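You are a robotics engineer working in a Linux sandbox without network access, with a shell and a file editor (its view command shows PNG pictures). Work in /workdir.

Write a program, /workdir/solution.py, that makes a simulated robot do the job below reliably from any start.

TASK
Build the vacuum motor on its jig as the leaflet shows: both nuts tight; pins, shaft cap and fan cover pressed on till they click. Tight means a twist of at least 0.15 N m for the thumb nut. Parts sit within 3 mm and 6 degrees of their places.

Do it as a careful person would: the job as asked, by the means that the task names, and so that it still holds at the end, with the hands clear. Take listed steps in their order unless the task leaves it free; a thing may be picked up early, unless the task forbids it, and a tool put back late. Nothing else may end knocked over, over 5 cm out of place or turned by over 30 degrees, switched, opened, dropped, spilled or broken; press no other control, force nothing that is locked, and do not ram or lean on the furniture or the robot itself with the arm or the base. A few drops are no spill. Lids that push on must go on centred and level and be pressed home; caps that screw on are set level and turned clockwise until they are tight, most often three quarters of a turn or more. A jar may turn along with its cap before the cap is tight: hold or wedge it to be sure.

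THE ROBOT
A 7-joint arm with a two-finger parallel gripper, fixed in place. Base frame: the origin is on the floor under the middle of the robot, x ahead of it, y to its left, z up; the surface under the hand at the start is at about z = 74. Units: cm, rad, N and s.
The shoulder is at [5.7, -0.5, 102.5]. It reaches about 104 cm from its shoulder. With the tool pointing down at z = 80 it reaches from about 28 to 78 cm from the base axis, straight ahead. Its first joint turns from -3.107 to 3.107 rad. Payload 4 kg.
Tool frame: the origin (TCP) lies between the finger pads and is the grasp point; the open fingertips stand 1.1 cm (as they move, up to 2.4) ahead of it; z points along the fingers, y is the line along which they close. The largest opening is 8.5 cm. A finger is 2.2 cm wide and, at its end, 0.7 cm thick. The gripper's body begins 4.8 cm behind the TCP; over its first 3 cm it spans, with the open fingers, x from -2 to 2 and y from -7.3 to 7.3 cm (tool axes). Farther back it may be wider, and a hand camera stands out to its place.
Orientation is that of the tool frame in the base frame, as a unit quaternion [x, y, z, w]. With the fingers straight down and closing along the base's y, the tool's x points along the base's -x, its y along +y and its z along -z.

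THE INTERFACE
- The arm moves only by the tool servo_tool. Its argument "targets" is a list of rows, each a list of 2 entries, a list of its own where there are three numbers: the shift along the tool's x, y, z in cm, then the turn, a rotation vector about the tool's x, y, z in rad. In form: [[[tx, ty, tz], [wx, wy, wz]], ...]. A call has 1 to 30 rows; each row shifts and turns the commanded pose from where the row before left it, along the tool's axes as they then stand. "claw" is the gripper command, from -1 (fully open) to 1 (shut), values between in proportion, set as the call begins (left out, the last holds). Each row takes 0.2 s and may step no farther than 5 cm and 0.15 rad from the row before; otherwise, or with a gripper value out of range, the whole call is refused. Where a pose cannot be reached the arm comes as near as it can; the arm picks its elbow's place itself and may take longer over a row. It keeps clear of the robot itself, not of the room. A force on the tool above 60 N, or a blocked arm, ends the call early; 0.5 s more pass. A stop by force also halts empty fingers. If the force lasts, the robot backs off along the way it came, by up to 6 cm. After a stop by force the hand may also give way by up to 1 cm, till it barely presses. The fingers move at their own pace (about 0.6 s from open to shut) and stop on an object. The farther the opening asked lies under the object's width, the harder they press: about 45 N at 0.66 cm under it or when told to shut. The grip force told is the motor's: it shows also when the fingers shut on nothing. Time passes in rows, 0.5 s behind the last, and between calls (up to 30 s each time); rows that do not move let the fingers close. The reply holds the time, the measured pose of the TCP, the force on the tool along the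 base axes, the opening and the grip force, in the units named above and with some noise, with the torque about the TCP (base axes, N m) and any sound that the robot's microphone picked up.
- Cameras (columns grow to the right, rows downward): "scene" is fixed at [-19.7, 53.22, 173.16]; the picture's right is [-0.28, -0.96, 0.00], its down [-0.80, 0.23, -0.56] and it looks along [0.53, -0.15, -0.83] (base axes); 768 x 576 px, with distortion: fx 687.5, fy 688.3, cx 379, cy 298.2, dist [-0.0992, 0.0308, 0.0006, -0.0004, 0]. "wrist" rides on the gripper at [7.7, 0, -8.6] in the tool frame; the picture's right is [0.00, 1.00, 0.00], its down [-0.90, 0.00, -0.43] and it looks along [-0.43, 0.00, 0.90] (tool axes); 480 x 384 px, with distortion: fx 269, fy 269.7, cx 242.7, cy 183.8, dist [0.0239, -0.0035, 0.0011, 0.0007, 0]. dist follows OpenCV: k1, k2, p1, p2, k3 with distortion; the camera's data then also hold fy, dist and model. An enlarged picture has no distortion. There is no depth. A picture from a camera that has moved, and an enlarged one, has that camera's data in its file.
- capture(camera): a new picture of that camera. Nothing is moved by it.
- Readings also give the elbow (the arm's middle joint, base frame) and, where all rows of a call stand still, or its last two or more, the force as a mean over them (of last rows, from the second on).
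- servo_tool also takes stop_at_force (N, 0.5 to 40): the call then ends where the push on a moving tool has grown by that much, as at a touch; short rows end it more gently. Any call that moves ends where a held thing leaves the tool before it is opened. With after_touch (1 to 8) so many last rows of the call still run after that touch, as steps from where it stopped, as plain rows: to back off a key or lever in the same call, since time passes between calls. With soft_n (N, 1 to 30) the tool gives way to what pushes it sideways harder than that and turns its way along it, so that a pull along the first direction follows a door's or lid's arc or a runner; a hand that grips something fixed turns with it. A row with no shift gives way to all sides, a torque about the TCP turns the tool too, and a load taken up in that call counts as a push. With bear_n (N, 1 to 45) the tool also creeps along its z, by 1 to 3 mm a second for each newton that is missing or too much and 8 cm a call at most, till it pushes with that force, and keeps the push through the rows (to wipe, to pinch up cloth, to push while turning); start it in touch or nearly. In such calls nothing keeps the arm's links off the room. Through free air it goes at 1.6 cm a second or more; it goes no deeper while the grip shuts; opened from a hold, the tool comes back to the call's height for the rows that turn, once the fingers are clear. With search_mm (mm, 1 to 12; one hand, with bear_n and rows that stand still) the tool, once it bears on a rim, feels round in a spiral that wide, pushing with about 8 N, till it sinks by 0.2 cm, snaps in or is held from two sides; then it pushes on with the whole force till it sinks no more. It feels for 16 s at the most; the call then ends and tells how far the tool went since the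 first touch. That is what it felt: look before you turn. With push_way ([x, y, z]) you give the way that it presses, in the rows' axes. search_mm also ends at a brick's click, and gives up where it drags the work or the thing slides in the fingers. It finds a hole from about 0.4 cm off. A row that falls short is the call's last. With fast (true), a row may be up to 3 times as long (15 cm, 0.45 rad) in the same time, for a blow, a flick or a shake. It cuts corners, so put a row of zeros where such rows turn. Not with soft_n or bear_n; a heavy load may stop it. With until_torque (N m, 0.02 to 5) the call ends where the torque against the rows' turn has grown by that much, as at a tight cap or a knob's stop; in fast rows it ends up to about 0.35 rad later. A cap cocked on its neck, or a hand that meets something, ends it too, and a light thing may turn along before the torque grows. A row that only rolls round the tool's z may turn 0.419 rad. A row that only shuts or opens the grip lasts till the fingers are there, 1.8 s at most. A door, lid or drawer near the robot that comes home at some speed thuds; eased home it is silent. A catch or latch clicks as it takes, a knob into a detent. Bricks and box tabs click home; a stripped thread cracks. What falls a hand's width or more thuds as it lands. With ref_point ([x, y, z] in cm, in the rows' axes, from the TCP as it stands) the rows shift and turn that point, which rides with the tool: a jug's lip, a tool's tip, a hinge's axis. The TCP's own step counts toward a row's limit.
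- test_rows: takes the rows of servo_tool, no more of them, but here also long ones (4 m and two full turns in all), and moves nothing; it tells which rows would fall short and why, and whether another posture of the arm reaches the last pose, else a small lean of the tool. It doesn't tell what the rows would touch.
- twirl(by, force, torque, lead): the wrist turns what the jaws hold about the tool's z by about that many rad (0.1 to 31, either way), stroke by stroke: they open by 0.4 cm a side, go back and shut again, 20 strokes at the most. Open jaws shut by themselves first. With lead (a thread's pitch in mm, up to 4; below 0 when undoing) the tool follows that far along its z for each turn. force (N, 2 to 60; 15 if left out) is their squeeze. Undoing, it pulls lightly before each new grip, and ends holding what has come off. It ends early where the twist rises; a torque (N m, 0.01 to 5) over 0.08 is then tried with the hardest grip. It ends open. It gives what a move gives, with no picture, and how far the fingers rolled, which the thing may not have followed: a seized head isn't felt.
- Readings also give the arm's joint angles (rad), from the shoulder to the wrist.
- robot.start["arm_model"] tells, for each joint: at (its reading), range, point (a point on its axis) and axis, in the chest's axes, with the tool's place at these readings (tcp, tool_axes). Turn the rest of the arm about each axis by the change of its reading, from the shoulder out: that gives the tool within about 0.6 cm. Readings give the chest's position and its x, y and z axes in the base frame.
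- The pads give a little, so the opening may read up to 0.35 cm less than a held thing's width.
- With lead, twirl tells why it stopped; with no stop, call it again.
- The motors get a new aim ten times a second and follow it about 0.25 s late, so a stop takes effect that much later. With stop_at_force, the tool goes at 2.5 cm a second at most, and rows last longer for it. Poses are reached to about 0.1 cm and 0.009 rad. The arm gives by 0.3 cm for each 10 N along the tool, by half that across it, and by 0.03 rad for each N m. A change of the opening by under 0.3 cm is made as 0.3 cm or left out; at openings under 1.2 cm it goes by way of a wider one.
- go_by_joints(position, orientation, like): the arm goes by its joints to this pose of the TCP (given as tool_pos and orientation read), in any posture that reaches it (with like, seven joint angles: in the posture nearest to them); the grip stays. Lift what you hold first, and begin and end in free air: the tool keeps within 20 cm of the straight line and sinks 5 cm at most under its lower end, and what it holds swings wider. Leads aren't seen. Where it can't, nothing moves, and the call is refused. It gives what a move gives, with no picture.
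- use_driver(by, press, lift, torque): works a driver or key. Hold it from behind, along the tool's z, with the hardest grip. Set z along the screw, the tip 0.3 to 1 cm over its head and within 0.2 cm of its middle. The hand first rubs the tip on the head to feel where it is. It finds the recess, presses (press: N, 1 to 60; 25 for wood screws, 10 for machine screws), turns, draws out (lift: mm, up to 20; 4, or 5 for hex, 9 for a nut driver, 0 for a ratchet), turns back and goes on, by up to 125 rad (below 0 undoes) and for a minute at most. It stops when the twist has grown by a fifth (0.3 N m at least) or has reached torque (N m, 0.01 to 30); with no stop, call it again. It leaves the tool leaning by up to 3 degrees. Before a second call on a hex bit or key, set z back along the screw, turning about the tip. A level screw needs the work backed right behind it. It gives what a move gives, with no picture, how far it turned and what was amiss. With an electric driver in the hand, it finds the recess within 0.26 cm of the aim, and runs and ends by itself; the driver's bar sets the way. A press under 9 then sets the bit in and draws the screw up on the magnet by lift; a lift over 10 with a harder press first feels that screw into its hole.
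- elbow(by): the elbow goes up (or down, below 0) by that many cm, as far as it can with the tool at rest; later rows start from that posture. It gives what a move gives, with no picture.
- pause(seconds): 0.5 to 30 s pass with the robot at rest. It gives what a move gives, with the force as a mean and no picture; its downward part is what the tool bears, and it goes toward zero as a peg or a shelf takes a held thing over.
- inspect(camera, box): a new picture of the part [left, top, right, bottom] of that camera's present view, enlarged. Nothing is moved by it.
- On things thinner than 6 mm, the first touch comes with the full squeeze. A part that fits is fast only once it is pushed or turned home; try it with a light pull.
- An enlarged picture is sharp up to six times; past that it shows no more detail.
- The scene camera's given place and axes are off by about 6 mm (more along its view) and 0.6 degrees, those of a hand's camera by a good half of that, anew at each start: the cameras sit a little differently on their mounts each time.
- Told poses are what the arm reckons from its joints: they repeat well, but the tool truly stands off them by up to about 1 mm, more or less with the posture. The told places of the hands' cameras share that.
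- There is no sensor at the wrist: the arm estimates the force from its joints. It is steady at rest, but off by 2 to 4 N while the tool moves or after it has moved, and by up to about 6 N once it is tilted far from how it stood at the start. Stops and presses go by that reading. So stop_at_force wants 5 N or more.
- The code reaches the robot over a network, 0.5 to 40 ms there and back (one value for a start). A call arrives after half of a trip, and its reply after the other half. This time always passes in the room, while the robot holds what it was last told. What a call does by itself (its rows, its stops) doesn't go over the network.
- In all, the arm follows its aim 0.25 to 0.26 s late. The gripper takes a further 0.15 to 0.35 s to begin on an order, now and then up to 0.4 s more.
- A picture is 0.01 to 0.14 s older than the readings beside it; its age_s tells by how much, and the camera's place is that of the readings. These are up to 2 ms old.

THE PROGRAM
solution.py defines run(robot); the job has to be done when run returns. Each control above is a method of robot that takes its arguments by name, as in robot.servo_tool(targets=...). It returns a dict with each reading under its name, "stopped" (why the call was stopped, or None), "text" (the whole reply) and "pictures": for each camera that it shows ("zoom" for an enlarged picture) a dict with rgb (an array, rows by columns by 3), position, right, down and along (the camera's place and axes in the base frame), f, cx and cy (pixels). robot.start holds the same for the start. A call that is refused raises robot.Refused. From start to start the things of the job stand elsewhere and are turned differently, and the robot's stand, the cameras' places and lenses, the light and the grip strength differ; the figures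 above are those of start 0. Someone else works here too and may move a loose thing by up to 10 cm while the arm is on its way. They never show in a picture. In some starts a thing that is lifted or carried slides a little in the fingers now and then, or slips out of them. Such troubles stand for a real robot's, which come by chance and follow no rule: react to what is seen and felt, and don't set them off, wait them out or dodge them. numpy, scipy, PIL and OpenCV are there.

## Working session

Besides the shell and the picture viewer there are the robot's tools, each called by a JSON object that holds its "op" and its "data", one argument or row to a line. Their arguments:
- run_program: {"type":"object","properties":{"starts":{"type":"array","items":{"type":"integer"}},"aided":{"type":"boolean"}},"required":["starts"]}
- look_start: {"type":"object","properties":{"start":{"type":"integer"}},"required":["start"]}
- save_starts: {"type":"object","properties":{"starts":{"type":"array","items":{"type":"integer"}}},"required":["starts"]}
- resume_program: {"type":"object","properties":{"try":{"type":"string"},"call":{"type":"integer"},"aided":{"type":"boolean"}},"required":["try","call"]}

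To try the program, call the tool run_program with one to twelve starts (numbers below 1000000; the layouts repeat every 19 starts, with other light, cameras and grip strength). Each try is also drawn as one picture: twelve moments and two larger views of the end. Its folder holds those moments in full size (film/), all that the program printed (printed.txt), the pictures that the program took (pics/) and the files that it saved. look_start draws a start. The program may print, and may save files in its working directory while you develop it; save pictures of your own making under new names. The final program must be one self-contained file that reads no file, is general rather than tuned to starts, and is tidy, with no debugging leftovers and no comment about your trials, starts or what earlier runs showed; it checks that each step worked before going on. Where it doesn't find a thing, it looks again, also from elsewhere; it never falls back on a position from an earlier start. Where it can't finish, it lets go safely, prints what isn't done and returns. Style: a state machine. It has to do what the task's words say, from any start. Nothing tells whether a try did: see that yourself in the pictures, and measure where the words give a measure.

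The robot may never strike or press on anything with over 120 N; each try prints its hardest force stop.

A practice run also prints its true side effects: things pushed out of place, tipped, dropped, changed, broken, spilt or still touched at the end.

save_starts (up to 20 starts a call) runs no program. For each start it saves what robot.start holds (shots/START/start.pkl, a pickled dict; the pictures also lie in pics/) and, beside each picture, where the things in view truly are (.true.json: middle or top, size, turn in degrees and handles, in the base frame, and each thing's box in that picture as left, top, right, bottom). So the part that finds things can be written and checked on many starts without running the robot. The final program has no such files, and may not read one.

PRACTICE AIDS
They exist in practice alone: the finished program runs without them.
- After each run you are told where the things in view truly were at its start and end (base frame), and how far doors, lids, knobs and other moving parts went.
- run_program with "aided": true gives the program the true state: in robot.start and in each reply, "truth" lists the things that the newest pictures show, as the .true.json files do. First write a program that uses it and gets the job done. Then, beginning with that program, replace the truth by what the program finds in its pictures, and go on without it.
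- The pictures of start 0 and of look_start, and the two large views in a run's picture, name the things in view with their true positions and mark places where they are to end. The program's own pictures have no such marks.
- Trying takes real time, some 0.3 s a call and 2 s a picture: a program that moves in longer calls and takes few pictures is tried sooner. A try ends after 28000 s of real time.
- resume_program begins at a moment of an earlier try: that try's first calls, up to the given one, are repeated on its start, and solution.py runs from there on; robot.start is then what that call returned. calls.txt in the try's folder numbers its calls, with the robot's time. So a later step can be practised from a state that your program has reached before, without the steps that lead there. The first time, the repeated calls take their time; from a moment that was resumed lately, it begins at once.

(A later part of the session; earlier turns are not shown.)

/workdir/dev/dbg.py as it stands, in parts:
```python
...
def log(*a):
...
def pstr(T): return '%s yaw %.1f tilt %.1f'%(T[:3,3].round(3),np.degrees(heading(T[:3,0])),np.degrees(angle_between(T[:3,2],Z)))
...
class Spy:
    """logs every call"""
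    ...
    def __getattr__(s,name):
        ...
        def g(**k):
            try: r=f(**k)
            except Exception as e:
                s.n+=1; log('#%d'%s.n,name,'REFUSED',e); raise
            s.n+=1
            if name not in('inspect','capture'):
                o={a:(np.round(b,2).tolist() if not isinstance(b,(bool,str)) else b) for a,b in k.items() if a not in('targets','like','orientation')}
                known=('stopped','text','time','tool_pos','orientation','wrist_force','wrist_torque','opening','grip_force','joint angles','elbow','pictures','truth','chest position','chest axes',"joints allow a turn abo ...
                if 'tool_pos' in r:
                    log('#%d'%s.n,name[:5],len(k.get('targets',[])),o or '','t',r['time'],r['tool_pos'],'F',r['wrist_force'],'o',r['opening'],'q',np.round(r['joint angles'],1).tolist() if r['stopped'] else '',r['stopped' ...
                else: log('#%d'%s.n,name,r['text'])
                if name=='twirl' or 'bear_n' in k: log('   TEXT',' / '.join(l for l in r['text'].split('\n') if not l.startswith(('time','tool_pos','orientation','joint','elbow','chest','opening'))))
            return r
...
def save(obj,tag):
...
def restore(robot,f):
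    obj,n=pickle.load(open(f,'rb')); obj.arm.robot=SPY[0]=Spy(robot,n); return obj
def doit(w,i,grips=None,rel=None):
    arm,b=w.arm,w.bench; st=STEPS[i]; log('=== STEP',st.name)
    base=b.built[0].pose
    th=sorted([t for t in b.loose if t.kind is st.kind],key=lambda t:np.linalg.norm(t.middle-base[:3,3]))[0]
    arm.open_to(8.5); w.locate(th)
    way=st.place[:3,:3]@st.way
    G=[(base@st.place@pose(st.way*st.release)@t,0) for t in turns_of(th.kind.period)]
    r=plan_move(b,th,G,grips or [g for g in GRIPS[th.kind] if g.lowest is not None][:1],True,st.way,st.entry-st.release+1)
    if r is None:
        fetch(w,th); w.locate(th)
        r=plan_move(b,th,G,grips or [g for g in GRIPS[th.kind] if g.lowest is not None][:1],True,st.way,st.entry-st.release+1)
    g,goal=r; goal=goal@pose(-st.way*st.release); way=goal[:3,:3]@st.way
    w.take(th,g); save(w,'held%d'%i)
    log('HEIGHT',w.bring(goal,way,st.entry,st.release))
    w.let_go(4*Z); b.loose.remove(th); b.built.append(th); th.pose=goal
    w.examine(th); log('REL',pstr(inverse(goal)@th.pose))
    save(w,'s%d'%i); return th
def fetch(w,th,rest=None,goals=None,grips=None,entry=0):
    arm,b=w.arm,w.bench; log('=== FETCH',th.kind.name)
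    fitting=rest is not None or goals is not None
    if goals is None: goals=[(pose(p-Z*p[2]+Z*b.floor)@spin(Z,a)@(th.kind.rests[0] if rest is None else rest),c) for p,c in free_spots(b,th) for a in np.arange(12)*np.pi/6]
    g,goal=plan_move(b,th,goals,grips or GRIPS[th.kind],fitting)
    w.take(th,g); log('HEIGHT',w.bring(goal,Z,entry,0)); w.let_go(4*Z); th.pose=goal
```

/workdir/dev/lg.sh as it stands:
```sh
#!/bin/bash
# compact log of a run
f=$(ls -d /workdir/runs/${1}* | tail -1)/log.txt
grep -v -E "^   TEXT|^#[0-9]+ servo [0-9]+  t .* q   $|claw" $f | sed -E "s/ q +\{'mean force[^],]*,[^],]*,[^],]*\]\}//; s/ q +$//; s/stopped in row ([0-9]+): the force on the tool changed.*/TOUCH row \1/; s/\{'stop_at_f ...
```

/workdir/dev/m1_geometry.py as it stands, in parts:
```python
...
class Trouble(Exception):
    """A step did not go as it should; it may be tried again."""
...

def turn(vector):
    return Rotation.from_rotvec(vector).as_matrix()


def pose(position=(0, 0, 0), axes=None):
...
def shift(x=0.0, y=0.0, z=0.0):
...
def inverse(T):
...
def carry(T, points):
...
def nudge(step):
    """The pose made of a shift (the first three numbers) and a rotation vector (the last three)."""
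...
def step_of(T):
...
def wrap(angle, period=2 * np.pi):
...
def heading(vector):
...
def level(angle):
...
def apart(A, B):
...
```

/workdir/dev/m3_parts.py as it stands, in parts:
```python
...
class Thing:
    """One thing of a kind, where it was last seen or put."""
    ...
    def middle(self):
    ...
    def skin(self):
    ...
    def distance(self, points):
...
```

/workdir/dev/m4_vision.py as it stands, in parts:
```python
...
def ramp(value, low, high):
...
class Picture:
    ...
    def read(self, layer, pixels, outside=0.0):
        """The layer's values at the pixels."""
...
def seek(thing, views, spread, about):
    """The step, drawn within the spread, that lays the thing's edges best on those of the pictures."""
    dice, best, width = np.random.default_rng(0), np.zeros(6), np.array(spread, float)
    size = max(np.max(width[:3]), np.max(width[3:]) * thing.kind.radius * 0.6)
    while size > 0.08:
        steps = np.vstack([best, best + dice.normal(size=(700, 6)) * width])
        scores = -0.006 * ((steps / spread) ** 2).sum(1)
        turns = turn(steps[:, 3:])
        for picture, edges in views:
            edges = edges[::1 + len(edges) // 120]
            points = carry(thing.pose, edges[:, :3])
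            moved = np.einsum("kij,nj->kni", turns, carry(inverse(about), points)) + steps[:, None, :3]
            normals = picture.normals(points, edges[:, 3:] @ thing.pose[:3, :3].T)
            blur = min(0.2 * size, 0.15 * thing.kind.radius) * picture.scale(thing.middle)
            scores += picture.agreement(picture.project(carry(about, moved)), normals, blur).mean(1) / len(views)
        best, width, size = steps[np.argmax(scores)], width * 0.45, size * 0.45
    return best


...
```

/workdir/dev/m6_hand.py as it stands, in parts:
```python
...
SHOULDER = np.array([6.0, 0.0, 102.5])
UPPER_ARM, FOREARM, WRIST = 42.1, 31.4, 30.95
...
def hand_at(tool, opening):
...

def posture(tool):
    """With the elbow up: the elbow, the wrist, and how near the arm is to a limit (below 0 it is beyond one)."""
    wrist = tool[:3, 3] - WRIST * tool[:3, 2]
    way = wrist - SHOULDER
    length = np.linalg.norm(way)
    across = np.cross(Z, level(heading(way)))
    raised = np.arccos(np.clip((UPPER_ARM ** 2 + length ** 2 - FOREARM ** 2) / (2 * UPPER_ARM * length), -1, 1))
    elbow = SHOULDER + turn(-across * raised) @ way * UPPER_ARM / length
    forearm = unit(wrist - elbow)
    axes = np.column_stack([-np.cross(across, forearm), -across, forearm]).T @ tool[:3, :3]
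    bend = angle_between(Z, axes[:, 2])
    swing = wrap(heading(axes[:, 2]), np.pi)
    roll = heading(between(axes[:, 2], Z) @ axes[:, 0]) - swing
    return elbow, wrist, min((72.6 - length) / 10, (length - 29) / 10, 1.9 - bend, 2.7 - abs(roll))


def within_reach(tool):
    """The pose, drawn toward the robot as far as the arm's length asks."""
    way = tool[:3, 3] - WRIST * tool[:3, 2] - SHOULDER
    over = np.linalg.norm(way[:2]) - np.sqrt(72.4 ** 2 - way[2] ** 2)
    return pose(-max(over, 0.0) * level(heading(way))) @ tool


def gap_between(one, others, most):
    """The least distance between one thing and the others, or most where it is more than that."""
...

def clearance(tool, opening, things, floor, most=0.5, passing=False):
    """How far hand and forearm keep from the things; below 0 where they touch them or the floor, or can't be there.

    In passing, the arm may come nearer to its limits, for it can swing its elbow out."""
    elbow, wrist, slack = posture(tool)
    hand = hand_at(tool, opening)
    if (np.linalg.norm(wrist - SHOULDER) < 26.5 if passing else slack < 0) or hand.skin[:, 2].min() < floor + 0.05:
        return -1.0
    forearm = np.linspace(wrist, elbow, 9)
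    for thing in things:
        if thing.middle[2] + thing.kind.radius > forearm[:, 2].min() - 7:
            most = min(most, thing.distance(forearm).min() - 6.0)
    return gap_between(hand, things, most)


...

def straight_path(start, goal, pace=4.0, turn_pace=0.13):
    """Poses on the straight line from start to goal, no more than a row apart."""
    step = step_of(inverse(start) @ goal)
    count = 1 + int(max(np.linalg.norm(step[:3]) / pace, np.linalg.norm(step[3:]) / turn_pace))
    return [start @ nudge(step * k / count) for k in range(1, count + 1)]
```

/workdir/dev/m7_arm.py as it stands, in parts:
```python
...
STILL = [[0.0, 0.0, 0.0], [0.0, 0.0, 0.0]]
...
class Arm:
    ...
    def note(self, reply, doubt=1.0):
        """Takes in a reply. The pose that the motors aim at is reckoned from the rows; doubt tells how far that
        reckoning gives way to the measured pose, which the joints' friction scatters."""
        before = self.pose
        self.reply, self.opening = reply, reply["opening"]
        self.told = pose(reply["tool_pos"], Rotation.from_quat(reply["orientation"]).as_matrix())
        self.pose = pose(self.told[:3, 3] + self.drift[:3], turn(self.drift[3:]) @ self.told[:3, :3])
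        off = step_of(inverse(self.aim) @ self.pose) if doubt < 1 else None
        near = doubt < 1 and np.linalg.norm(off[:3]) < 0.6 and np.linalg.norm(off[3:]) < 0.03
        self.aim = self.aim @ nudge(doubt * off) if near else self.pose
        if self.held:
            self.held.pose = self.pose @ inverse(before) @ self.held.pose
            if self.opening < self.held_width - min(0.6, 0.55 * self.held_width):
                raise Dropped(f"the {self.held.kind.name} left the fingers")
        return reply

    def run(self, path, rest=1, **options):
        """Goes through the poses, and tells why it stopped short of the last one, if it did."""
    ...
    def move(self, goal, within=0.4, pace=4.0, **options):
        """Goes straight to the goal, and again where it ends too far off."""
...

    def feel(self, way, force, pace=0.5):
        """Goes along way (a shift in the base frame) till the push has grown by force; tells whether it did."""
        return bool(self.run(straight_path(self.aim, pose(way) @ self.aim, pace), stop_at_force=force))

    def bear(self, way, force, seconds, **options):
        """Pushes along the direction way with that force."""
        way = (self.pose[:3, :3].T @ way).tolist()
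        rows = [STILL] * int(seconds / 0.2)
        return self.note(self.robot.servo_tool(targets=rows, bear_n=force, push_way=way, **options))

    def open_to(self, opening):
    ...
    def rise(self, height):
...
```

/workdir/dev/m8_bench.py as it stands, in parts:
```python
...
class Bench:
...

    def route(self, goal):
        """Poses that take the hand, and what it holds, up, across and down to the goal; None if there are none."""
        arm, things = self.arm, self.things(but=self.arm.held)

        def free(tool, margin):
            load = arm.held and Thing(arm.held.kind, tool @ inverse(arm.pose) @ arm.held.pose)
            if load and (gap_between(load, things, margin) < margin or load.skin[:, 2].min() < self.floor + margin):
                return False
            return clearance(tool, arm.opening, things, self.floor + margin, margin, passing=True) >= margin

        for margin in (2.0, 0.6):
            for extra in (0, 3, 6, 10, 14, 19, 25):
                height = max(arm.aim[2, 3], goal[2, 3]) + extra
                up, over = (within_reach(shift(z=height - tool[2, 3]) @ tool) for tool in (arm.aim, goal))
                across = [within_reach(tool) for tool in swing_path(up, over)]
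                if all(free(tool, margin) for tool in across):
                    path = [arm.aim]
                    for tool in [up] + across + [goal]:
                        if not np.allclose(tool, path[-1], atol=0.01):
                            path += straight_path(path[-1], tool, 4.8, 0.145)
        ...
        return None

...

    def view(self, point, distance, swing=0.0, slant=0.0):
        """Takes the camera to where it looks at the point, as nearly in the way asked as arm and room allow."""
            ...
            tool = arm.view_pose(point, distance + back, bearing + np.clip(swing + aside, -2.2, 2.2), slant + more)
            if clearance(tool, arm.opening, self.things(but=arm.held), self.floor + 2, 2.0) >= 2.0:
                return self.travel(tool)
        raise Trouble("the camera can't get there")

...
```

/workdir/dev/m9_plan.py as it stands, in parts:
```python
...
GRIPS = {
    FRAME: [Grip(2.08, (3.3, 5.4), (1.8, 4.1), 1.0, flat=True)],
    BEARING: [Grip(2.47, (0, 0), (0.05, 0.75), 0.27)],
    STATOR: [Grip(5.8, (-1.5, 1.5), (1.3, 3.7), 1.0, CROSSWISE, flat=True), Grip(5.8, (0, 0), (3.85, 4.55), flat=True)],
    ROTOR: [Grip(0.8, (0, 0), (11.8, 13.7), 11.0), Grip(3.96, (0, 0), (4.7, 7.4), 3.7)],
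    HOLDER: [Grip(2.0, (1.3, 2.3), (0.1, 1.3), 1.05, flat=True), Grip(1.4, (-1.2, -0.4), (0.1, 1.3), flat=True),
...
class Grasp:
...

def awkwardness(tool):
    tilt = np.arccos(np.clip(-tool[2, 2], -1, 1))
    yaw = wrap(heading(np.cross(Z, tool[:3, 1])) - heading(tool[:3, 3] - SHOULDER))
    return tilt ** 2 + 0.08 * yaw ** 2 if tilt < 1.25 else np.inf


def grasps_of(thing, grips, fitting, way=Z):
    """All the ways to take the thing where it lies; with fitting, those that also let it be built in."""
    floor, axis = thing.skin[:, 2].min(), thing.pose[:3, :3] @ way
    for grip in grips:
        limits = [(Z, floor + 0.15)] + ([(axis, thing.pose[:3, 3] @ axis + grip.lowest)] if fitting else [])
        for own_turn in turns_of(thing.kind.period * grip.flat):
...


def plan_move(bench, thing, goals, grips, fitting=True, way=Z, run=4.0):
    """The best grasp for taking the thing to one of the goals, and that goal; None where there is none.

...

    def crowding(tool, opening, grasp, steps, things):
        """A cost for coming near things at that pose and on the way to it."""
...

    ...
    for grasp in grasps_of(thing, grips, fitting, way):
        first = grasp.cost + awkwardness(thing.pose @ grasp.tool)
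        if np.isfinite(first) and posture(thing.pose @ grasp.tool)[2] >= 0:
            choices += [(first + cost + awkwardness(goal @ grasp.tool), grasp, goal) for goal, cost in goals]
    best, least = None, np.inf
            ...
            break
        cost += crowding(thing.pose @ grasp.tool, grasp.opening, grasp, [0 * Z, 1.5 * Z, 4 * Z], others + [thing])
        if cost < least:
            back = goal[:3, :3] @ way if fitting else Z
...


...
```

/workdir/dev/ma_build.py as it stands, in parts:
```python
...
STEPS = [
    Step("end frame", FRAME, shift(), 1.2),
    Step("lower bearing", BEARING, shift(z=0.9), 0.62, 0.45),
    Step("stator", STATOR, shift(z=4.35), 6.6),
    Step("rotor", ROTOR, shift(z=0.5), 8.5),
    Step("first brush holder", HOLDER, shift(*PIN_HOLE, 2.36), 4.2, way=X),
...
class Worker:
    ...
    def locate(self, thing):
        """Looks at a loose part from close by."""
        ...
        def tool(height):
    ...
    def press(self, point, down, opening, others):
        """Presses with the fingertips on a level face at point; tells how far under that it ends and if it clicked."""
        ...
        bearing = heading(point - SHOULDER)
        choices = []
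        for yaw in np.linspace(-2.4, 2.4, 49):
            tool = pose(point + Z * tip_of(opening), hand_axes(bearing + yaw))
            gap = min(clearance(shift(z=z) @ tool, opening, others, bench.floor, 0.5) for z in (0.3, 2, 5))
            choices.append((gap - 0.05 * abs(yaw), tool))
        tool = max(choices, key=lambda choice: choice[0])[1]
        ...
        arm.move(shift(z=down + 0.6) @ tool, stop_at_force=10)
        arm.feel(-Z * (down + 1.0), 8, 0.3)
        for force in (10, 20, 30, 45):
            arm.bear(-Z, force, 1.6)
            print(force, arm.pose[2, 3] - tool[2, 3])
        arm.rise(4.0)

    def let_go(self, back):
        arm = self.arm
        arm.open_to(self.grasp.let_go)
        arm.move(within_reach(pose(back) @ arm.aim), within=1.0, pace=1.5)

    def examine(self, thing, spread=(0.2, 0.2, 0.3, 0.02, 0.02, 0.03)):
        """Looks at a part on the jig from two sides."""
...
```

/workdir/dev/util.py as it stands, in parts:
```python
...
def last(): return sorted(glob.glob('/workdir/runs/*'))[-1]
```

```bash
cd /workdir/dev; python - <<'EOF'
s=open('m6_hand.py').read()
old=s[s.index("def posture(tool):"):s.index("def within_reach")]
new='''def tool_at(joints):
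    """The tool's pose at these joint angles, to within a cm or so."""
    upper = turn(Z * joints[0]) @ turn(Y * joints[1])
    fore = upper @ turn(-Z * joints[2]) @ turn(Y * joints[3])
    axes = fore @ turn(-Z * joints[4]) @ turn(Y * joints[5]) @ turn(Z * (np.pi - joints[6]))
    return pose(SHOULDER + UPPER_ARM * upper[:, 2] + FOREARM * fore[:, 2] + WRIST * axes[:, 2], axes)


def joints_for(tool, like=np.zeros(7)):
    """The joint angles for the pose with the elbow up, and with the wrist turned the way nearest to like."""
    way = wrist_of(tool) - SHOULDER
    length = np.linalg.norm(way)
    raised = np.arccos(np.clip((UPPER_ARM ** 2 + length ** 2 - FOREARM ** 2) / (2 * UPPER_ARM * length), -1, 1))
    folded = np.arccos(np.clip((length ** 2 - UPPER_ARM ** 2 - FOREARM ** 2) / (2 * UPPER_ARM * FOREARM), -1, 1))
    bearing, leaning = heading(way), np.arccos(way[2] / length) - raised
    x, _, z = tool[:3, :3].T @ turn(Z * bearing) @ turn(Y * (leaning + folded))
    swing = like[4] + wrap(-heading(z) - like[4], np.pi)
    bend = np.arctan2(z @ level(-swing), z[2])
    roll = like[6] + wrap(np.pi - heading(x @ turn(-Z * swing) @ turn(Y * bend)) - like[6])
    return np.array([bearing, leaning, 0.0, folded, swing, bend, roll])


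def wrist_of(tool):
    return tool[:3, 3] - WRIST * tool[:3, 2]


def slack(joints):
    """How near the arm is to a limit of its joints; below 0 it is beyond one."""
    return min(joints[3] - 0.32, 2.38 - joints[3], 1.9 - abs(joints[5]), 2.7 - abs(joints[6]))


'''
s=s.replace(old,new)
s=s.replace("    way = tool[:3, 3] - WRIST * tool[:3, 2] - SHOULDER\n    over","    way = wrist_of(tool) - SHOULDER\n    over")
old=s[s.index("def clearance("):s.index("def straight_path")]
new='''def clearance(tool, opening, things, floor, most=0.5):
    """How far hand and forearm keep from the things; below 0 where they touch them or the floor."""
    hand, (bearing, leaning) = hand_at(tool, opening), joints_for(tool)[:2]
    if hand.skin[:, 2].min() < floor + 0.05:
        return -1.0
    elbow = SHOULDER + UPPER_ARM * (np.sin(leaning) * level(bearing) + np.cos(leaning) * Z)
    forearm = np.linspace(wrist_of(tool), elbow, 9)
    for thing in things:
        if thing.middle[2] + thing.kind.radius > forearm[:, 2].min() - 7:
            most = min(most, thing.distance(forearm).min() - 6.0)
    return gap_between(hand, things, most)


def joint_path(start, first, goal, last):
    """Poses and joint angles from start to goal, a row apart, as the joints turn evenly from first to last."""
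    misses = [step_of(inverse(tool_at(joints)) @ tool) for tool, joints in ((start, first), (goal, last))]
    rough = [tool_at(joints) for joints in np.linspace(first, last, 7)]
    rows = max(max(np.linalg.norm(step[:3]) / 4.7, np.linalg.norm(step[3:]) / 0.143)
               for step in (step_of(inverse(a) @ b) for a, b in zip(rough, rough[1:])))
    count = 2 + int(6 * rows)
    angles = np.linspace(first, last, count)
    return [tool_at(joints) @ nudge(miss) for joints, miss in zip(angles, np.linspace(*misses, count))], angles


'''
s=s.replace(old,new)
open('m6_hand.py','w').write(s)

s=open('m7_arm.py').read()
s=s.replace('''self.reply, self.opening = reply, reply["opening"]''','''self.reply, self.opening, self.joints = reply, reply["opening"], np.array(reply["joint angles"])''')
s=s.replace('''    def feel(self''','''    def swing(self, goal, joints):
        """Goes to the goal by the joints, into that posture."""
        axes = Rotation.from_matrix(turn(-self.drift[3:]) @ goal[:3, :3]).as_quat()
        try:
            reply = self.robot.go_by_joints(position=(goal[:3, 3] - self.drift[:3]).tolist(), orientation=axes.tolist(),
                                            like=joints.tolist())
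        except self.robot.Refused:
            return "refused"
        self.aim = goal
        return self.note(reply, 1.0 if reply["stopped"] else 0.3)["stopped"]

    def feel(self''')
open('m7_arm.py','w').write(s)

s=open('m8_bench.py').read()
old=s[s.index("    def route(self, goal):"):s.index("    def view(self")]
new='''    def route(self, goal, lifts):
        """Poses and joint angles that take the hand, and what it holds, from over its place to over the goal."""
        arm, things = self.arm, self.things(but=self.arm.held)

        def free(tool, margin):
            load = arm.held and Thing(arm.held.kind, tool @ inverse(arm.pose) @ arm.held.pose)
            if load and (gap_between(load, things, margin) < margin or load.skin[:, 2].min() < self.floor + margin):
                return False
            return clearance(tool, arm.opening, things, self.floor + margin, margin) >= margin

        for margin in (2.0, 0.6):
            for lift in lifts:
                height = max(arm.aim[2, 3], goal[2, 3]) + lift
                up, over = (within_reach(shift(z=max(height - tool[2, 3], 0)) @ tool) for tool in (arm.aim, goal))
                first = arm.joints + joints_for(up, arm.joints) - joints_for(arm.aim, arm.joints)
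                across, angles = joint_path(up, first, over, joints_for(over, joints_for(goal)))
                if np.abs(angles[[0, -1], 5]).max() < 2.0 and all(free(tool, margin) for tool in across[1:]):
                    return across, angles
        raise Trouble("the arm finds no way there")

    def travel(self, goal):
        """Goes up, across and down to the goal: by rows where the arm is at ease, else by its joints."""
        arm = self.arm
        for attempt, lifts in enumerate(((-50, -6, 0, 3, 6, 10, 14, 19, 25), (3, 6, 10, 14, 19, 25), (12, 18, 25))):
            across, angles = self.route(goal, lifts)
            if not attempt and angles[:, 5].min() > 0.5 and abs(angles[0, 2]) < 0.45:
                stopped = arm.run(rows_through([arm.aim] + across + [goal]))
            else:
                stopped = apart(arm.aim, across[0]) > 0.1 and arm.move(across[0], within=2.0)
                legs = 1 + int(np.abs(angles[-1] - angles[0])[:6].max() / 0.9)
                for k in np.linspace(0, len(across) - 1, legs + 1).round().astype(int)[1:]:
                    stopped = stopped or arm.swing(across[k], angles[k])
                stopped = stopped or (apart(arm.aim, goal) > 0.1 and arm.move(goal))
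            if not stopped and apart(arm.pose, goal) < 0.6:
                return
        raise Trouble("the arm does not get there")

'''
s=s.replace(old,new)
s=s.replace('''            if clearance(tool, arm.opening, self.things(but=arm.held), self.floor + 2, 2.0) >= 2.0:
''','''            joints = joints_for(tool)
            if slack(joints) > 0 and joints[5] > 0.2 \\
                    and clearance(tool, arm.opening, self.things(but=arm.held), self.floor + 2, 2.0) >= 2.0:
''')
open('m8_bench.py','w').write(s)

s=open('m6_hand.py').read()
s+='''

def rows_through(poses):
    return [row for a, b in zip(poses, poses[1:]) if not np.allclose(a, b, atol=0.005)
            for row in straight_path(a, b, 4.95, 0.149)] or poses[-1:]
'''
open('m6_hand.py','w').write(s)

s=open('m9_plan.py').read()
old=s[s.index("def awkwardness"):s.index("def grasps_of")]
new='''def awkwardness(tool):
    """A cost for the hand's tilt and for a strained posture; endless where the arm can't be there."""
    tilt = np.arccos(np.clip(-tool[2, 2], -1, 1))
    if tilt > 1.25:
        return np.inf
    joints = joints_for(tool)
    strain = 0.08 * joints[6] ** 2 + 0.5 * max(0.4 - joints[5], 0) + 2 * max(joints[3] - 2.1, 0)
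    return tilt ** 2 + strain if slack(joints) >= 0 else np.inf


'''
s=s.replace(old,new)
s=s.replace("        if np.isfinite(first) and posture(thing.pose @ grasp.tool)[2] >= 0:\n            choices += [(first + cost + awkwardness(goal @ grasp.tool), grasp, goal) for goal, cost in goals]",
"        if np.isfinite(first):\n            choices += [(first + cost + strain(goal @ grasp.tool), grasp, goal) for goal, cost in goals]")
s=s.replace('''    choices = []
''','''    def strain(tool):
        key = tuple(np.round(tool[:3].ravel(), 1) + 0.0)
        if key not in known:
            known[key] = awkwardness(tool)
        return known[key]

    choices = []
''')
s=s.replace("fitting=True, way=Z, run=4.0):","fitting=True, way=Z, run=4.0, anywhere=False):")
s=s.replace("first = grasp.cost + awkwardness(thing.pose @ grasp.tool)","first = grasp.cost + (0.0 if anywhere else awkwardness(thing.pose @ grasp.tool))")
s=s.replace('''        cost += crowding(thing.pose @ grasp.tool, grasp.opening, grasp, [0 * Z, 1.5 * Z, 4 * Z], others + [thing])
''','''        cost += crowding(thing.pose @ grasp.tool, grasp.opening, grasp, [0 * Z, 1.5 * Z, 4 * Z], not anywhere)
''') if False else s
s=s.replace('''        cost += crowding(thing.pose @ grasp.tool, grasp.opening, grasp, [0 * Z, 1.5 * Z, 4 * Z], others + [thing])
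''','''        if anywhere:
            cost += np.arccos(-(thing.pose @ grasp.tool)[2, 2].clip(-1, 1)) ** 2
        else:
            cost += crowding(thing.pose @ grasp.tool, grasp.opening, grasp, [0 * Z, 1.5 * Z, 4 * Z], others + [thing])
''')
open('m9_plan.py','w').write(s)

s=open('m1_geometry.py').read()
s=s.replace('''def turn(vector):
    return Rotation.from_rotvec(vector).as_matrix()
''','''def turn(vector):
    return cv2.Rodrigues(np.asarray(vector, float))[0]
''')
open('m1_geometry.py','w').write(s)
s=open('m4_vision.py').read()
s=s.replace("turns = turn(steps[:, 3:])","turns = Rotation.from_rotvec(steps[:, 3:]).as_matrix()")
open('m4_vision.py','w').write(s)

s=open('ma_build.py').read()
s=s.replace("            choices.append((gap - 0.05 * abs(yaw), tool))","            choices.append((gap - 0.3 * awkwardness(tool), tool))")
open('ma_build.py','w').write(s)

s=open('dbg.py').read()
s=s.replace("obj.arm.robot=SPY[0]=Spy(robot,n); return obj","obj.arm.robot=SPY[0]=Spy(robot,n); obj.arm.joints=np.array(obj.arm.reply['joint angles']); return obj")
s=s.replace("        fetch(w,th); w.locate(th)\n","""        g,_=plan_move(b,th,G,grips or [g for g in GRIPS[th.kind] if g.lowest is not None][:1],True,st.way,st.entry-st.release+1,True)
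        fetch(w,th,then=g); w.locate(th)
""")
s=s.replace("def fetch(w,th,rest=None,goals=None,grips=None,entry=0):","def fetch(w,th,rest=None,goals=None,grips=None,entry=0,then=None):")
s=s.replace("    g,goal=plan_move(b,th,goals,","    if then: goals=[(p,c+awkwardness(p@then.tool)) for p,c in goals]\n    g,goal=plan_move(b,th,goals,")
s=s.replace("np.round(r['joint angles'],1).tolist() if r['stopped'] else ''","np.round(r['joint angles'],1).tolist() if r['stopped'] or name[0]=='g' else ''")
s=s.replace("if a not in('targets','like','orientation')","if a not in('targets','orientation','position')")
open('dbg.py','w').write(s)
EOF
grep -n "posture\|swing_path\|regroup\|passing" *.py | grep -v "^tp\|^x"
python - <<'EOF'
import sys; sys.path.insert(0,'/workdir/dev')
from dbg import *
w,n=pickle.load(open('/workdir/runs/019_start0/state_held6_331.pkl','rb'))
q=np.array(w.arm.reply['joint angles']); print(step_of(inverse(tool_at(q))@w.arm.pose)); print(q,joints_for(w.arm.pose))
r=np.random.default_rng(0)
for k in range(4):
    q=r.uniform(-1,1,7)*[1,.5,0,.6,1.5,1.5,2.5]+[0,.6,0,1.4,0,0,0]; print(np.abs(joints_for(tool_at(q))-q).max())
t=time.time()
for k in range(1000): joints_for(w.arm.pose)
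print(time.time()-t)
EOF
```

```text
m7_arm.py:63:        """Goes to the goal by the joints, into that posture."""
m9_plan.py:77:    """A cost for the hand's tilt and for a strained posture; endless where the arm can't be there."""
[-0.129 -0.239  0.564  0.     0.    -0.001]
[ 1.782  0.801  0.442  2.306 -0.075 -0.625 -0.45 ] [ 1.462  0.766  0.     2.294 -0.433 -0.71   0.038]
1.1102230246251565e-15
8.881784197001252e-16
6.661338147750939e-16
1.1102230246251565e-16
0.054826974868774414
```

{"op": "resume_program", "data": {
  "try": "018_start0",
  "call": 299
}}

```text
start 0: the program ran to its end; ended at 767 s after 115 calls; force stops 1, the hardest at 60 N; side effects: none; picture: runs/020_start0/film.png
truly, at the start (base frame, cm): end frame middle [25.2, 42.9, 79.8], turned -14.0 degrees; wound stator middle [13.8, 56.0, 76.3], turned -139.0 degrees; wound rotor middle [55.9, 0.4, 76.0], turned -8.0 degrees; fan bracket middle [23.2, 70.0, 75.5], turned -80.0 degrees; shaft spacer middle [35.6, 48.5, 74.5], turned -54.0 degrees; fan impeller middle [40.8, 56.9, 75.0], turned -44.0 degrees; flanged collar middle [48.6, 22.7, 74.5], turned -15.0 degrees; inlet seal middle [54.6, 43.1, 74.5], turned 122.0 degrees; motor bearing middle [35.4, 21.6, 74.4], turned 52.0 degrees; brush holder middle [29.1, 31.4, 74.7], turned 56.0 degrees; motor bearing middle [67.5, -3.2, 74.4], turned 170.0 degrees; brush holder middle [48.9, 46.7, 74.7], turned -140.0 degrees; shaft cap middle [62.3, 38.0, 74.7], turned 169.0 degrees; fan cover middle [80.7, 10.7, 76.7], turned -14.0 degrees; lock pin middle [67.4, 5.3, 74.6], turned -108.0 degrees; lock pin middle [54.7, 48.3, 74.6], turned 79.0 degrees
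truly, at the end (base frame, cm): end frame middle [46.3, 35.0, 81.2], turned -45.0 degrees; wound stator middle [46.3, 35.0, 82.1], turned 135.0 degrees; wound rotor middle [46.3, 35.1, 82.9], turned 135.0 degrees; fan bracket middle [23.2, 70.0, 75.5], turned -80.0 degrees; shaft spacer middle [35.6, 48.5, 74.5], turned -54.0 degrees; fan impeller middle [40.8, 56.9, 75.0], turned -44.0 degrees; flanged collar middle [48.6, 22.7, 74.5], turned -15.0 degrees; inlet seal middle [54.6, 43.1, 74.5], turned 122.0 degrees; motor bearing middle [46.3, 35.1, 76.8], turned 21.0 degrees; brush holder middle [49.3, 32.1, 78.5], turned -45.0 degrees; brush holder middle [43.4, 38.0, 78.5], turned 134.0 degrees; shaft cap middle [62.3, 38.0, 74.7], turned 169.0 degrees; fan cover middle [80.7, 10.7, 76.7], turned -14.0 degrees; lock pin middle [49.6, 31.7, 79.4], turned -90.0 degrees; lock pin middle [43.0, 38.4, 79.4], turned 135.0 degrees; thumb nut middle [50.4, 11.0, 74.9], turned -92.0 degrees
```

```bash
cd /workdir; dev/lg.sh 020 240
```

```text
#301 go_by 0 {'like': [0.08, 0.52, -0.65, 1.68, 0.45, 0.95, -0.03]} [48.2, 31.97, 97.64] F [-0.2, 0.2, 0.0] o 2.48 q [0.0, 0.5, -0.8, 1.6, 0.3, 0.8, 0.1] 
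#302 go_by 0 {'like': [0.72, 0.42, -0.33, 1.69, 0.6, 1.08, -0.95]} [43.42, 35.17, 98.64] F [-0.3, -0.2, -1.0] o 2.48 q [0.7, 0.4, -0.4, 1.6, 0.7, 1.0, -0.9] 
#303 go_by 0 {'like': [1.36, 0.33, 0.0, 1.7, 0.75, 1.2, -1.86]} [34.13, 37.29, 104.45] F [-0.9, 1.1, -1.4] o 2.48 q [1.3, 0.3, -0.0, 1.7, 0.8, 1.2, -1.9] 
FIT f0307_01 end frame step [ 0.006 0.064 0.001 -0. 0. 0.001] borne 0.62 [46.353 35.056 75.443] yaw 135.1 tilt 0.0
=== STEP first lock pin
#310 go_by 0 {'like': [0.0, 0.65, -0.61, 1.48, 0.03, 0.96, 0.67]} [52.15, 31.28, 95.79] F [0.0, 1.2, -0.1] o 8.52 q [-0.0, 0.7, -0.6, 1.5, -0.0, 1.0, 0.7] 
#311 go_by 0 {'like': [0.78, 0.63, 0.0, 1.13, 0.0, 1.14, -0.0]} [50.9, 44.55, 100.44] F [-0.6, 0.3, -0.9] o 8.52 q [0.8, 0.6, -0.0, 1.1, 0.0, 1.1, -0.0] 
FIT f0313_02 lock pin step [-0.012 -0.021 0.001 0. -0. 0.009] borne 0.73 [55.008 49.576 74.577] yaw 79.3 tilt 90.0
=== FETCH lock pin
FIT f0316_03 lock pin step [ 0.01 0.006 -0. 0. -0. -0. ] borne 0.82 [55.019 49.581 74.576] yaw 79.2 tilt 90.0
#317 servo 2 saf15 [54.55, 47.54, 78.11] F [0.5, 0.8, -0.8] o 2.2
#318 servo 5 saf12 [54.59, 47.55, 76.58] F [-0.2, 0.4, 0.6] o 2.2
FIT f0321_04 lock pin step [-0.028 0.003 0.035 -0. 0.003 0.002] borne 0.75 [55.002 49.598 77.606] yaw 74.6 tilt 90.2
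FIT f0323_05 lock pin step [-0.01 -0.001 0.016 0. -0. 0.001] borne 0.76 [19.922 53.145 76.512] yaw -130.9 tilt 90.0
#326 servo 4 saf10 [21.59, 52.19, 76.56] F [-1.7, -0.8, 5.0] o 1.16
HEIGHT -0.03627255526654949
#329 go_by 0 {'like': [1.29, 0.53, 0.0, 1.9, 0.0, 0.47, -0.0]} [19.44, 47.29, 85.02] F [-1.9, 0.7, -0.8] o 1.64 q [1.3, 0.5, -0.0, 1.9, 0.0, 0.5, -0.0] 
FIT f0330_06 lock pin step [0.043 0.094 0.002 0. 0. 0.009] borne 0.72 [19.915 53.231 74.562] yaw 150.8 tilt 90.0
#331 go_by 0 {'like': [1.07, 0.74, -0.0, 1.7, -0.44, 0.79, 1.18]} [20.56, 46.27, 80.01] F [-0.6, 1.0, -0.5] o 1.64 q [1.0, 0.7, -0.1, 1.7, -0.4, 0.8, 1.1] 
#332 go_by 0 {'like': [0.85, 0.96, 0.0, 1.5, -0.89, 1.1, 2.37]} [22.82, 51.61, 80.64] F [-0.8, 1.0, -0.5] o 1.64 q [0.8, 1.0, -0.1, 1.5, -0.8, 1.1, 2.3] 
FIT f0334_07 lock pin step [-0.018 0.013 0.001 -0. -0. -0. ] borne 0.69 [19.898 53.244 74.562] yaw 150.9 tilt 90.0
#335 servo 2 saf15 [22.78, 51.58, 78.14] F [-0.9, 0.3, -0.8] o 2.24
#336 servo 4 saf12 [22.76, 51.59, 76.65] F [-2.2, 1.5, -0.5] o 2.24
FIT f0339_08 lock pin step [-0.002 0.018 -0.016 -0. 0.007 -0.003] borne 0.68 [19.951 53.26 77.638] yaw 120.5 tilt 90.4
SAVED held6 339
FIT f0341_09 lock pin step [-0.003 0.004 0.001 0.001 0.012 -0.005] borne 0.57 [42.998 38.343 81.585] yaw -45.1 tilt 1.0
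#344 servo 5 saf10 [41.48, 39.84, 82.46] F [-1.8, 0.9, 4.2] o 1.16
#345 servo 5 {'bear_n': 12, } [41.44, 39.83, 81.82] F [-2.5, -1.5, 10.6] o 1.16
HEIGHT 0.4354009266477738
#349 go_by 0 {'like': [1.38, 0.57, 0.0, 1.91, 0.99, 0.87, -2.22]} [33.73, 39.24, 89.16] F [-0.3, 0.4, -2.1] o 1.64 q [1.4, 0.6, 0.0, 1.9, 1.0, 0.9, -2.2] 
FIT f0353_10 lock pin step [-0.033 0.021 0.474 -0.002 -0.003 0. ] borne 0.73 [42.995 38.393 78.575] yaw -44.9 tilt 0.2
REL [-0.033 -0.008 0.474] yaw 0.0 tilt 0.2
SAVED s6 353
#355 go_by 0 {'like': [0.12, 0.69, -0.66, 1.46, 0.29, 1.14, -0.35]} [50.98, 32.3, 93.85] F [-0.4, 0.7, -0.2] o 1.64 q [0.1, 0.7, -0.7, 1.4, 0.3, 1.1, -0.3] 
#356 go_by 0 {'like': [0.8, 0.56, 0.0, 1.19, 0.0, 1.39, -1.4]} [42.97, 38.36, 101.6] F [-0.3, 0.5, -0.7] o 1.64 q [0.8, 0.6, -0.0, 1.2, 0.0, 1.4, -1.4] 
#359 servo 2 saf10 [42.96, 38.37, 84.75] F [0.8, 0.2, 0.0] o 0.0
#360 servo 8 saf8 [43.05, 38.46, 83.58] F [0.5, 1.4, 1.3] o 0.0 q [0.8, 0.7, 0.0, 1.5, -0.0, 0.9, -1.4] TOUCH row 8
#361 servo 8 {'bear_n': 10, } [43.12, 38.53, 83.55] F [0.2, 0.3, 10.4] o 0.0
10 0.4225885757264365
#362 servo 8 {'bear_n': 20, } [43.09, 38.47, 83.45] F [-3.5, -2.7, 20.0] o 0.0
20 0.3225885757264422
#363 servo 8 {'bear_n': 30, } [43.1, 38.47, 83.42] F [-5.8, -5.1, 30.0] o 0.0
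30 0.29258857572644104
#364 servo 8 {'bear_n': 45, } [43.15, 38.59, 83.1] F [-0.4, -0.5, 0.6] o 0.0 q [0.8, 0.7, 0.0, 1.5, -0.0, 0.9, -1.4] stopped in row 4: the force on the tool passed its limit at 60 N (the readings are from after the stop); the commanded pose
45 -0.027411424273566354
#365 servo 3 [43.26, 38.62, 87.02] F [-0.7, -0.1, -1.0] o 0.0 q {'stops so far': '1, the hardest at 60 N'}
#367 servo 10 [33.72, 39.3, 86.14] F [-1.5, 1.2, -1.3] o 8.48 q {'stops so far': '1, the hardest at 60 N'}
#369 servo 22 [44.02, 30.63, 88.0] F [-1.0, 1.3, 0.1] o 8.48 q {'stops so far': '1, the hardest at 60 N'}
FIT f0370_11 lock pin step [ 0.046 0.018 0.018 -0.005 -0. -0.001] borne 0.74 [43.071 38.387 78.118] yaw 135.0 tilt 0.3
REL [-0.024 -0.041 0.018] yaw -0.0 tilt 0.3
SAVED p6 370
=== STEP second lock pin
#372 go_by 0 {'like': [0.09, 0.65, 0.0, 1.65, 0.0, 0.6, -0.0]} [62.06, 4.87, 85.1] F [-1.3, -0.8, -0.2] o 8.48 q [0.1, 0.6, 0.0, 1.7, -0.0, 0.6, 0.0] {'stops so far': '1, the hardest at 60 N'}
FIT f0373_12 lock pin step [-0.011 -0.054 0.001 0. -0. -0.002] borne 0.76 [67.107 4.008 74.559] yaw 72.5 tilt 90.0
#374 servo 18 [67.95, 6.88, 80.8] F [1.1, -0.4, 0.3] o 8.48 q {'stops so far': '1, the hardest at 60 N'}
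FIT f0376_13 lock pin step [-0.018 0.041 0. 0. -0. -0.001] borne 0.75 [67.087 4.049 74.56 ] yaw 72.4 tilt 90.0
#377 servo 2 saf15 [67.94, 6.98, 78.23] F [0.0, -0.5, -1.8] o 2.12 q {'stops so far': '1, the hardest at 60 N'}
#378 servo 4 saf12 [67.95, 6.94, 76.75] F [0.1, -0.8, -0.1] o 2.12 q {'stops so far': '1, the hardest at 60 N'}
#380 servo 2 [67.95, 7.0, 79.83] F [1.0, -0.3, -0.2] o 1.16 q {'stops so far': '1, the hardest at 60 N'}
FIT f0381_14 lock pin step [ 0.041 -0. -0.02 -0.001 -0.007 0.006] borne 0.58 [67.054 4.063 77.671] yaw 56.2 tilt 89.6
SAVED held7 381
#382 servo 5 [67.66, 6.84, 94.75] F [0.5, -0.4, 0.5] o 1.16 q {'stops so far': '1, the hardest at 60 N'}
#383 go_by 0 {'like': [0.28, 0.92, 0.35, 1.12, -0.73, 1.5, -1.28]} [58.7, 19.31, 86.92] F [-0.9, 1.5, -1.2] o 1.16 q [0.3, 1.0, 0.4, 1.1, -0.8, 1.5, -1.3] {'stops so far': '1, the hardest at 60 N'}
#384 go_by 0 {'like': [0.07, 0.65, 0.0, 1.87, -1.29, 1.11, -0.7]} [49.66, 29.61, 94.71] F [-1.2, 1.9, -2.8] o 1.16 q [0.1, 0.6, 0.0, 1.9, -1.3, 1.1, -0.7] {'stops so far': '1, the hardest at 60 N'}
#385 servo 4 [49.58, 29.56, 84.68] F [-2.0, 1.4, -1.0] o 1.16 q {'stops so far': '1, the hardest at 60 N'}
FIT f0386_15 lock pin step [ 0.002 0.011 -0.004 0. -0.009 -0.003] borne 0.53 [49.625 31.767 81.613] yaw 90.0 tilt 0.6
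#387 servo 3 [49.58, 29.55, 83.84] F [-2.3, 1.1, -0.7] o 1.16 q {'stops so far': '1, the hardest at 60 N'}
#388 servo 3 [49.68, 29.57, 83.17] F [-2.3, 1.6, -0.8] o 1.16 q {'stops so far': '1, the hardest at 60 N'}
#389 servo 5 saf10 [49.67, 29.59, 82.29] F [-2.2, 0.8, 4.1] o 1.16 q {'stops so far': '1, the hardest at 60 N'}
#390 servo 5 {'bear_n': 12, } [49.64, 29.56, 81.77] F [-4.9, -0.6, 11.7] o 1.16 q {'mean force': [-4.14, -0.1, 7.92], 'stops so far': '1, the hardest at 60 N'}
HEIGHT 0.6122989299525513
#392 servo 4 [49.69, 29.58, 85.19] F [-1.5, 2.2, -2.4] o 1.64 q {'stops so far': '1, the hardest at 60 N'}
#393 servo 24 [38.24, 34.99, 91.02] F [0.4, 1.1, -0.4] o 1.64 q {'stops so far': '1, the hardest at 60 N'}
#395 servo 23 [49.27, 22.44, 85.86] F [-1.1, 0.6, -1.0] o 1.64 q {'stops so far': '1, the hardest at 60 N'}
FIT f0396_16 lock pin step [ 0.018 -0.024 0.574 0.002 0.004 0. ] borne 0.69 [49.694 31.716 78.679] yaw 90.1 tilt 0.2
REL [-0.022 -0.014 0.574] yaw 0.0 tilt 0.2
SAVED s7 396
#397 servo 3 [49.29, 22.5, 93.94] F [-1.2, 0.8, -1.0] o 1.64 q {'stops so far': '1, the hardest at 60 N'}
#398 go_by 0 {'like': [0.04, 0.69, -0.49, 1.57, 0.12, 0.9, -0.07]} [53.98, 26.03, 88.97] F [-2.3, 1.1, -0.9] o 1.64 q [0.0, 0.7, -0.5, 1.5, 0.1, 0.8, -0.0] {'stops so far': '1, the hardest at 60 N'}
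#399 go_by 0 {'like': [0.63, 0.63, 0.0, 1.32, 0.0, 1.2, -1.2]} [49.58, 31.72, 94.09] F [-0.6, 0.2, -0.8] o 1.64 q [0.6, 0.6, -0.0, 1.3, 0.0, 1.2, -1.2] {'stops so far': '1, the hardest at 60 N'}
#400 servo 3 [49.65, 31.78, 88.1] F [-0.2, -0.5, 0.7] o 1.64 q {'stops so far': '1, the hardest at 60 N'}
#402 servo 2 saf10 [49.62, 31.77, 84.73] F [-0.7, 2.0, -0.1] o 0.0 q {'stops so far': '1, the hardest at 60 N'}
#403 servo 8 saf8 [49.66, 31.76, 83.6] F [-0.7, 1.1, -0.7] o 0.0 q [0.6, 0.7, -0.0, 1.5, 0.0, 0.9, -1.2] TOUCH row 7
#404 servo 8 {'bear_n': 10, } [49.74, 31.9, 83.53] F [-1.3, 0.7, 10.0] o 0.0 q {'mean force': [-1.38, 0.81, 8.99], 'stops so far': '1, the hardest at 60 N'}
10 0.4125653919389549
#405 servo 8 {'bear_n': 20, } [49.7, 31.8, 83.05] F [-4.8, -2.6, 20.5] o 0.0 q {'mean force': [-3.89, -2.08, 16.93], 'heard': 'snap', 'stops so far': '1, the hardest at 60 N'}
20 -0.06743460806104906
#406 servo 8 {'bear_n': 30, } [49.74, 31.84, 83.03] F [-7.6, -4.5, 30.5] o 0.0 q {'mean force': [-7.26, -4.36, 29.06], 'stops so far': '1, the hardest at 60 N'}
30 -0.08743460806104508
#407 servo 8 {'bear_n': 45, } [49.75, 31.9, 82.99] F [-11.4, -6.7, 45.1] o 0.0 q {'mean force': [-11.09, -6.71, 43.29], 'stops so far': '1, the hardest at 60 N'}
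45 -0.12743460806105134
#408 servo 2 [49.65, 31.74, 84.2] F [-0.9, 0.4, -0.7] o 0.0 q {'stops so far': '1, the hardest at 60 N'}
#409 servo 2 [49.81, 31.94, 87.06] F [-0.8, -0.5, -0.5] o 0.0 q {'stops so far': '1, the hardest at 60 N'}
#411 servo 10 [42.09, 33.8, 87.97] F [0.0, -0.2, 0.4] o 8.48 q {'stops so far': '1, the hardest at 60 N'}
#413 servo 22 [49.22, 22.48, 86.21] F [-1.1, 2.4, -1.7] o 8.48 q {'stops so far': '1, the hardest at 60 N'}
FIT f0414_17 lock pin step [ 0.032 -0.006 0.115 0. 0.004 -0. ] borne 0.71 [49.707 31.732 78.22 ] yaw 135.1 tilt 0.2
REL [-0.023 -0.015 0.115] yaw -0.0 tilt 0.2
SAVED p7 414
```

```bash
cd /workdir
python - <<'EOF'
s=open('dev/ma_build.py').read()
old=s[s.index("        arm.feel(-Z * (down + 1.0), 8, 0.3)"):s.index("    def let_go")]
new='''        arm.feel(-Z * (down + 1.0), 8, 0.3)
        for _ in range(14):
            arm.creep(-Z * 0.2)
            print("press", round(arm.pose[2, 3] - tool[2, 3], 2), arm.reply["wrist_force"], arm.reply.get("heard"))
            if arm.reply["wrist_force"][2] > 47 or arm.reply.get("heard") or arm.reply["stopped"]:
                break
        arm.creep(Z * 2.0, 0.5)
        arm.rise(4.0)

'''
s=s.replace(old,new)
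open('dev/ma_build.py','w').write(s)
s=open('dev/m7_arm.py').read()
s=s.replace('''    def bear(self''','''    def creep(self, way, pace=0.1):
        """Moves the motors' aim by way (a shift in the base frame), whether the tool can follow or not."""
        count = int(np.ceil(np.linalg.norm(way) / pace - 0.01))
        row = [(self.pose[:3, :3].T @ way / count).tolist(), STILL[1]]
        return self.note(self.robot.servo_tool(targets=[row] * count))

    def bear(self''')
s=s.replace("np.linalg.norm(off[:3]) < 0.6 and np.linalg.norm(off[3:]) < 0.03","np.linalg.norm(off[:3]) < 0.3 and np.linalg.norm(off[3:]) < 0.025")
open('dev/m7_arm.py','w').write(s)
s=open('dev/dbg.py').read()
s=s.replace("'truth','chest position'","'truth','stops so far','mean force','chest position'")
s=s.replace("else: log('#%d'%s.n,name,r['text'])","else: log('#%d'%s.n,name,r['text'])")
open('dev/dbg.py','w').write(s)
EOF
cat > dev/lg.sh <<'EOF'
#!/bin/bash
# compact log of a run
f=$(ls -d /workdir/runs/${1}* | tail -1)/log.txt
grep -v -E "^   TEXT|^#[0-9]+ servo [0-9]+  t .* q   $|claw|go_by 0.*\]  $|_force': 1[25]\}.* q   $|^SAVED" $f | sed -E "s/ q +$//; s/stopped in row ([0-9]+): the force on the tool changed.*/TOUCH row \1/; s/\{'stop_at_force': ([0-9]+)\}/saf\1/; s/ t [0-9.]+ / /; s/'push_way': [^]]*\]//; s/ +/ /g" | cut -c1-${2:-220}
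EOF
cat > solution.py <<'EOF'
import sys; sys.path.insert(0,'/workdir/dev')
from dbg import *
MA.print=log
def run(robot):
    w=restore(robot,'/workdir/runs/020_start0/state_p7_414.pkl'); arm,b=w.arm,w.bench
    fr=b.built[0]; ro=b.built[3]; w.examine(ro,(.1,.1,.05,.01,.01,0)); log('ROTOR',pstr(inverse(fr.pose)@ro.pose),carry(inverse(fr.pose)@ro.pose,[0,0,13.9]))
    doit(w,8)
    w.examine(ro,(.1,.1,.05,.01,.01,0)); log('ROTOR',pstr(inverse(fr.pose)@ro.pose),carry(inverse(fr.pose)@ro.pose,[0,0,13.9]))
    th=doit(w,9); goal=fr.pose@STEPS[9].place
    w.press(carry(goal,[0,0,.8]),3.2,1.3,b.things(but=th)); th.pose=goal; arm.open_to(8.5)
    w.examine(th); log('REL',pstr(inverse(goal)@th.pose)); save(w,'p9')
EOF
```

```text
(no output)
```

{"op": "resume_program", "data": {
  "try": "020_start0",
  "call": 414
}}

```text
start 0: the program crashed; ended at 873 s after 49 calls; force stops 1, the hardest at 60 N; side effects: none; picture: runs/021_start0/film.png
truly, at the start (base frame, cm): end frame middle [25.2, 42.9, 79.8], turned -14.0 degrees; wound stator middle [13.8, 56.0, 76.3], turned -139.0 degrees; wound rotor middle [55.9, 0.4, 76.0], turned -8.0 degrees; fan bracket middle [23.2, 70.0, 75.5], turned -80.0 degrees; shaft spacer middle [35.6, 48.5, 74.5], turned -54.0 degrees; fan impeller middle [40.8, 56.9, 75.0], turned -44.0 degrees; flanged collar middle [48.6, 22.7, 74.5], turned -15.0 degrees; inlet seal middle [54.6, 43.1, 74.5], turned 122.0 degrees; motor bearing middle [35.4, 21.6, 74.4], turned 52.0 degrees; brush holder middle [29.1, 31.4, 74.7], turned 56.0 degrees; motor bearing middle [67.5, -3.2, 74.4], turned 170.0 degrees; brush holder middle [48.9, 46.7, 74.7], turned -140.0 degrees; shaft cap middle [62.3, 38.0, 74.7],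 turned 169.0 degrees; fan cover middle [80.7, 10.7, 76.7], turned -14.0 degrees; lock pin middle [67.4, 5.3, 74.6], turned -108.0 degrees; lock pin middle [54.7, 48.3, 74.6], turned 79.0 degrees
truly, at the end (base frame, cm): end frame middle [46.3, 35.0, 81.2], turned -45.0 degrees; wound stator middle [46.3, 35.0, 82.1], turned 135.0 degrees; wound rotor middle [46.3, 35.1, 82.9], turned 135.0 degrees; fan bracket middle [46.3, 35.0, 85.1], turned -45.0 degrees; shaft spacer middle [35.6, 48.5, 74.5], turned -54.0 degrees; fan impeller middle [40.8, 56.9, 75.0], turned -44.0 degrees; flanged collar middle [48.6, 22.7, 74.5], turned -15.0 degrees; inlet seal middle [54.6, 43.1, 74.5], turned 122.0 degrees; motor bearing middle [70.3, -11.0, 74.4], turned 172.0 degrees; brush holder middle [43.4, 38.0, 78.5], turned 134.0 degrees; shaft cap middle [62.3, 38.0, 74.7], turned 169.0 degrees; fan cover middle [80.7, 10.7, 76.7], turned -14.0 degrees; lock pin middle [43.0, 38.4, 79.4], turned 135.0 degrees; thumb nut middle [50.4, 11.0, 74.9], turned -92.0 degrees; thumb nut middle [45.4, 14.1, 74.9], turned 79.0 degrees
Traceback (most recent call last):
  File "solution.py", line 9, in run
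    th=doit(w,9); goal=fr.pose@STEPS[9].place
  File "/workdir/dev/dbg.py", line 75, in doit
    w.take(th,g); save(w,'held%d'%i)
    ~~~~~~^^^^^^
  File "/workdir/dev/ma_build.py", line 68, in take
    raise Trouble(f"the fingers did not get the {thing.kind.name}")
m1_geometry.Trouble: the fingers did not get the bearing
```

```bash
cd /workdir; dev/lg.sh 021 240
```

```text
FIT f0422_01 rotor step [ 0.016 0.086 0.004 -0.001 -0. -0. ] borne 0.72 [46.375 35.11 75.989] yaw 45.1 tilt 0.1
ROTOR [ 0.023 -0.053 0.546] yaw -89.9 tilt 0.1 [ 0.039 -0.039 14.446]
=== STEP fan bracket
FIT f0429_02 fan bracket step [-0.003 0.014 0.019 0. -0. -0. ] borne 0.92 [23.262 70.049 74.019] yaw 100.0 tilt 0.0
FIT f0432_03 fan bracket step [-0.021 -0.025 0.004 -0. 0. -0. ] borne 0.85 [23.241 70.023 74.023] yaw 100.0 tilt 0.0
FIT f0437_04 fan bracket step [ 0.025 0.01 -0.013 -0.001 -0.002 0.002] borne 0.71 [23.092 69.677 77.122] yaw 100.0 tilt 0.2
FIT f0439_05 fan bracket step [-0.004 0.001 -0.001 0. -0.001 0.001] borne 0.70 [46.291 34.977 90.294] yaw 134.9 tilt 0.2
#442 servo 19 saf10 [46.29, 35.04, 88.16] F [-1.3, -0.9, 4.7] o 3.48
HEIGHT 0.021303502703513427
FIT f0449_06 fan bracket step [ 0.003 -0.048 -0.017 0.003 -0.003 -0.003] borne 0.68 [46.358 35.014 83.626] yaw 134.9 tilt 0.2
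REL [-0.037 0.026 -0.017] yaw -0.2 tilt 0.2
FIT f0454_07 rotor step [ 0.011 -0.006 -0.021 -0. -0. 0. ] borne 0.51 [46.388 35.103 75.968] yaw 45.1 tilt 0.1
ROTOR [ 0.009 -0.058 0.525] yaw -89.9 tilt 0.1 [ 0.03 -0.041 14.425]
=== STEP upper bearing
FIT f0457_08 bearing step [ 0.001 -0.013 0.006 0. -0. 0. ] borne 0.86 [67.595 -3.189 73.968] yaw 0.0 tilt 0.0
FIT f0460_09 bearing step [ 0. 0.001 0. -0. 0. -0. ] borne -0.00 [67.595 -3.187 73.968] yaw 0.0 tilt 0.0
```

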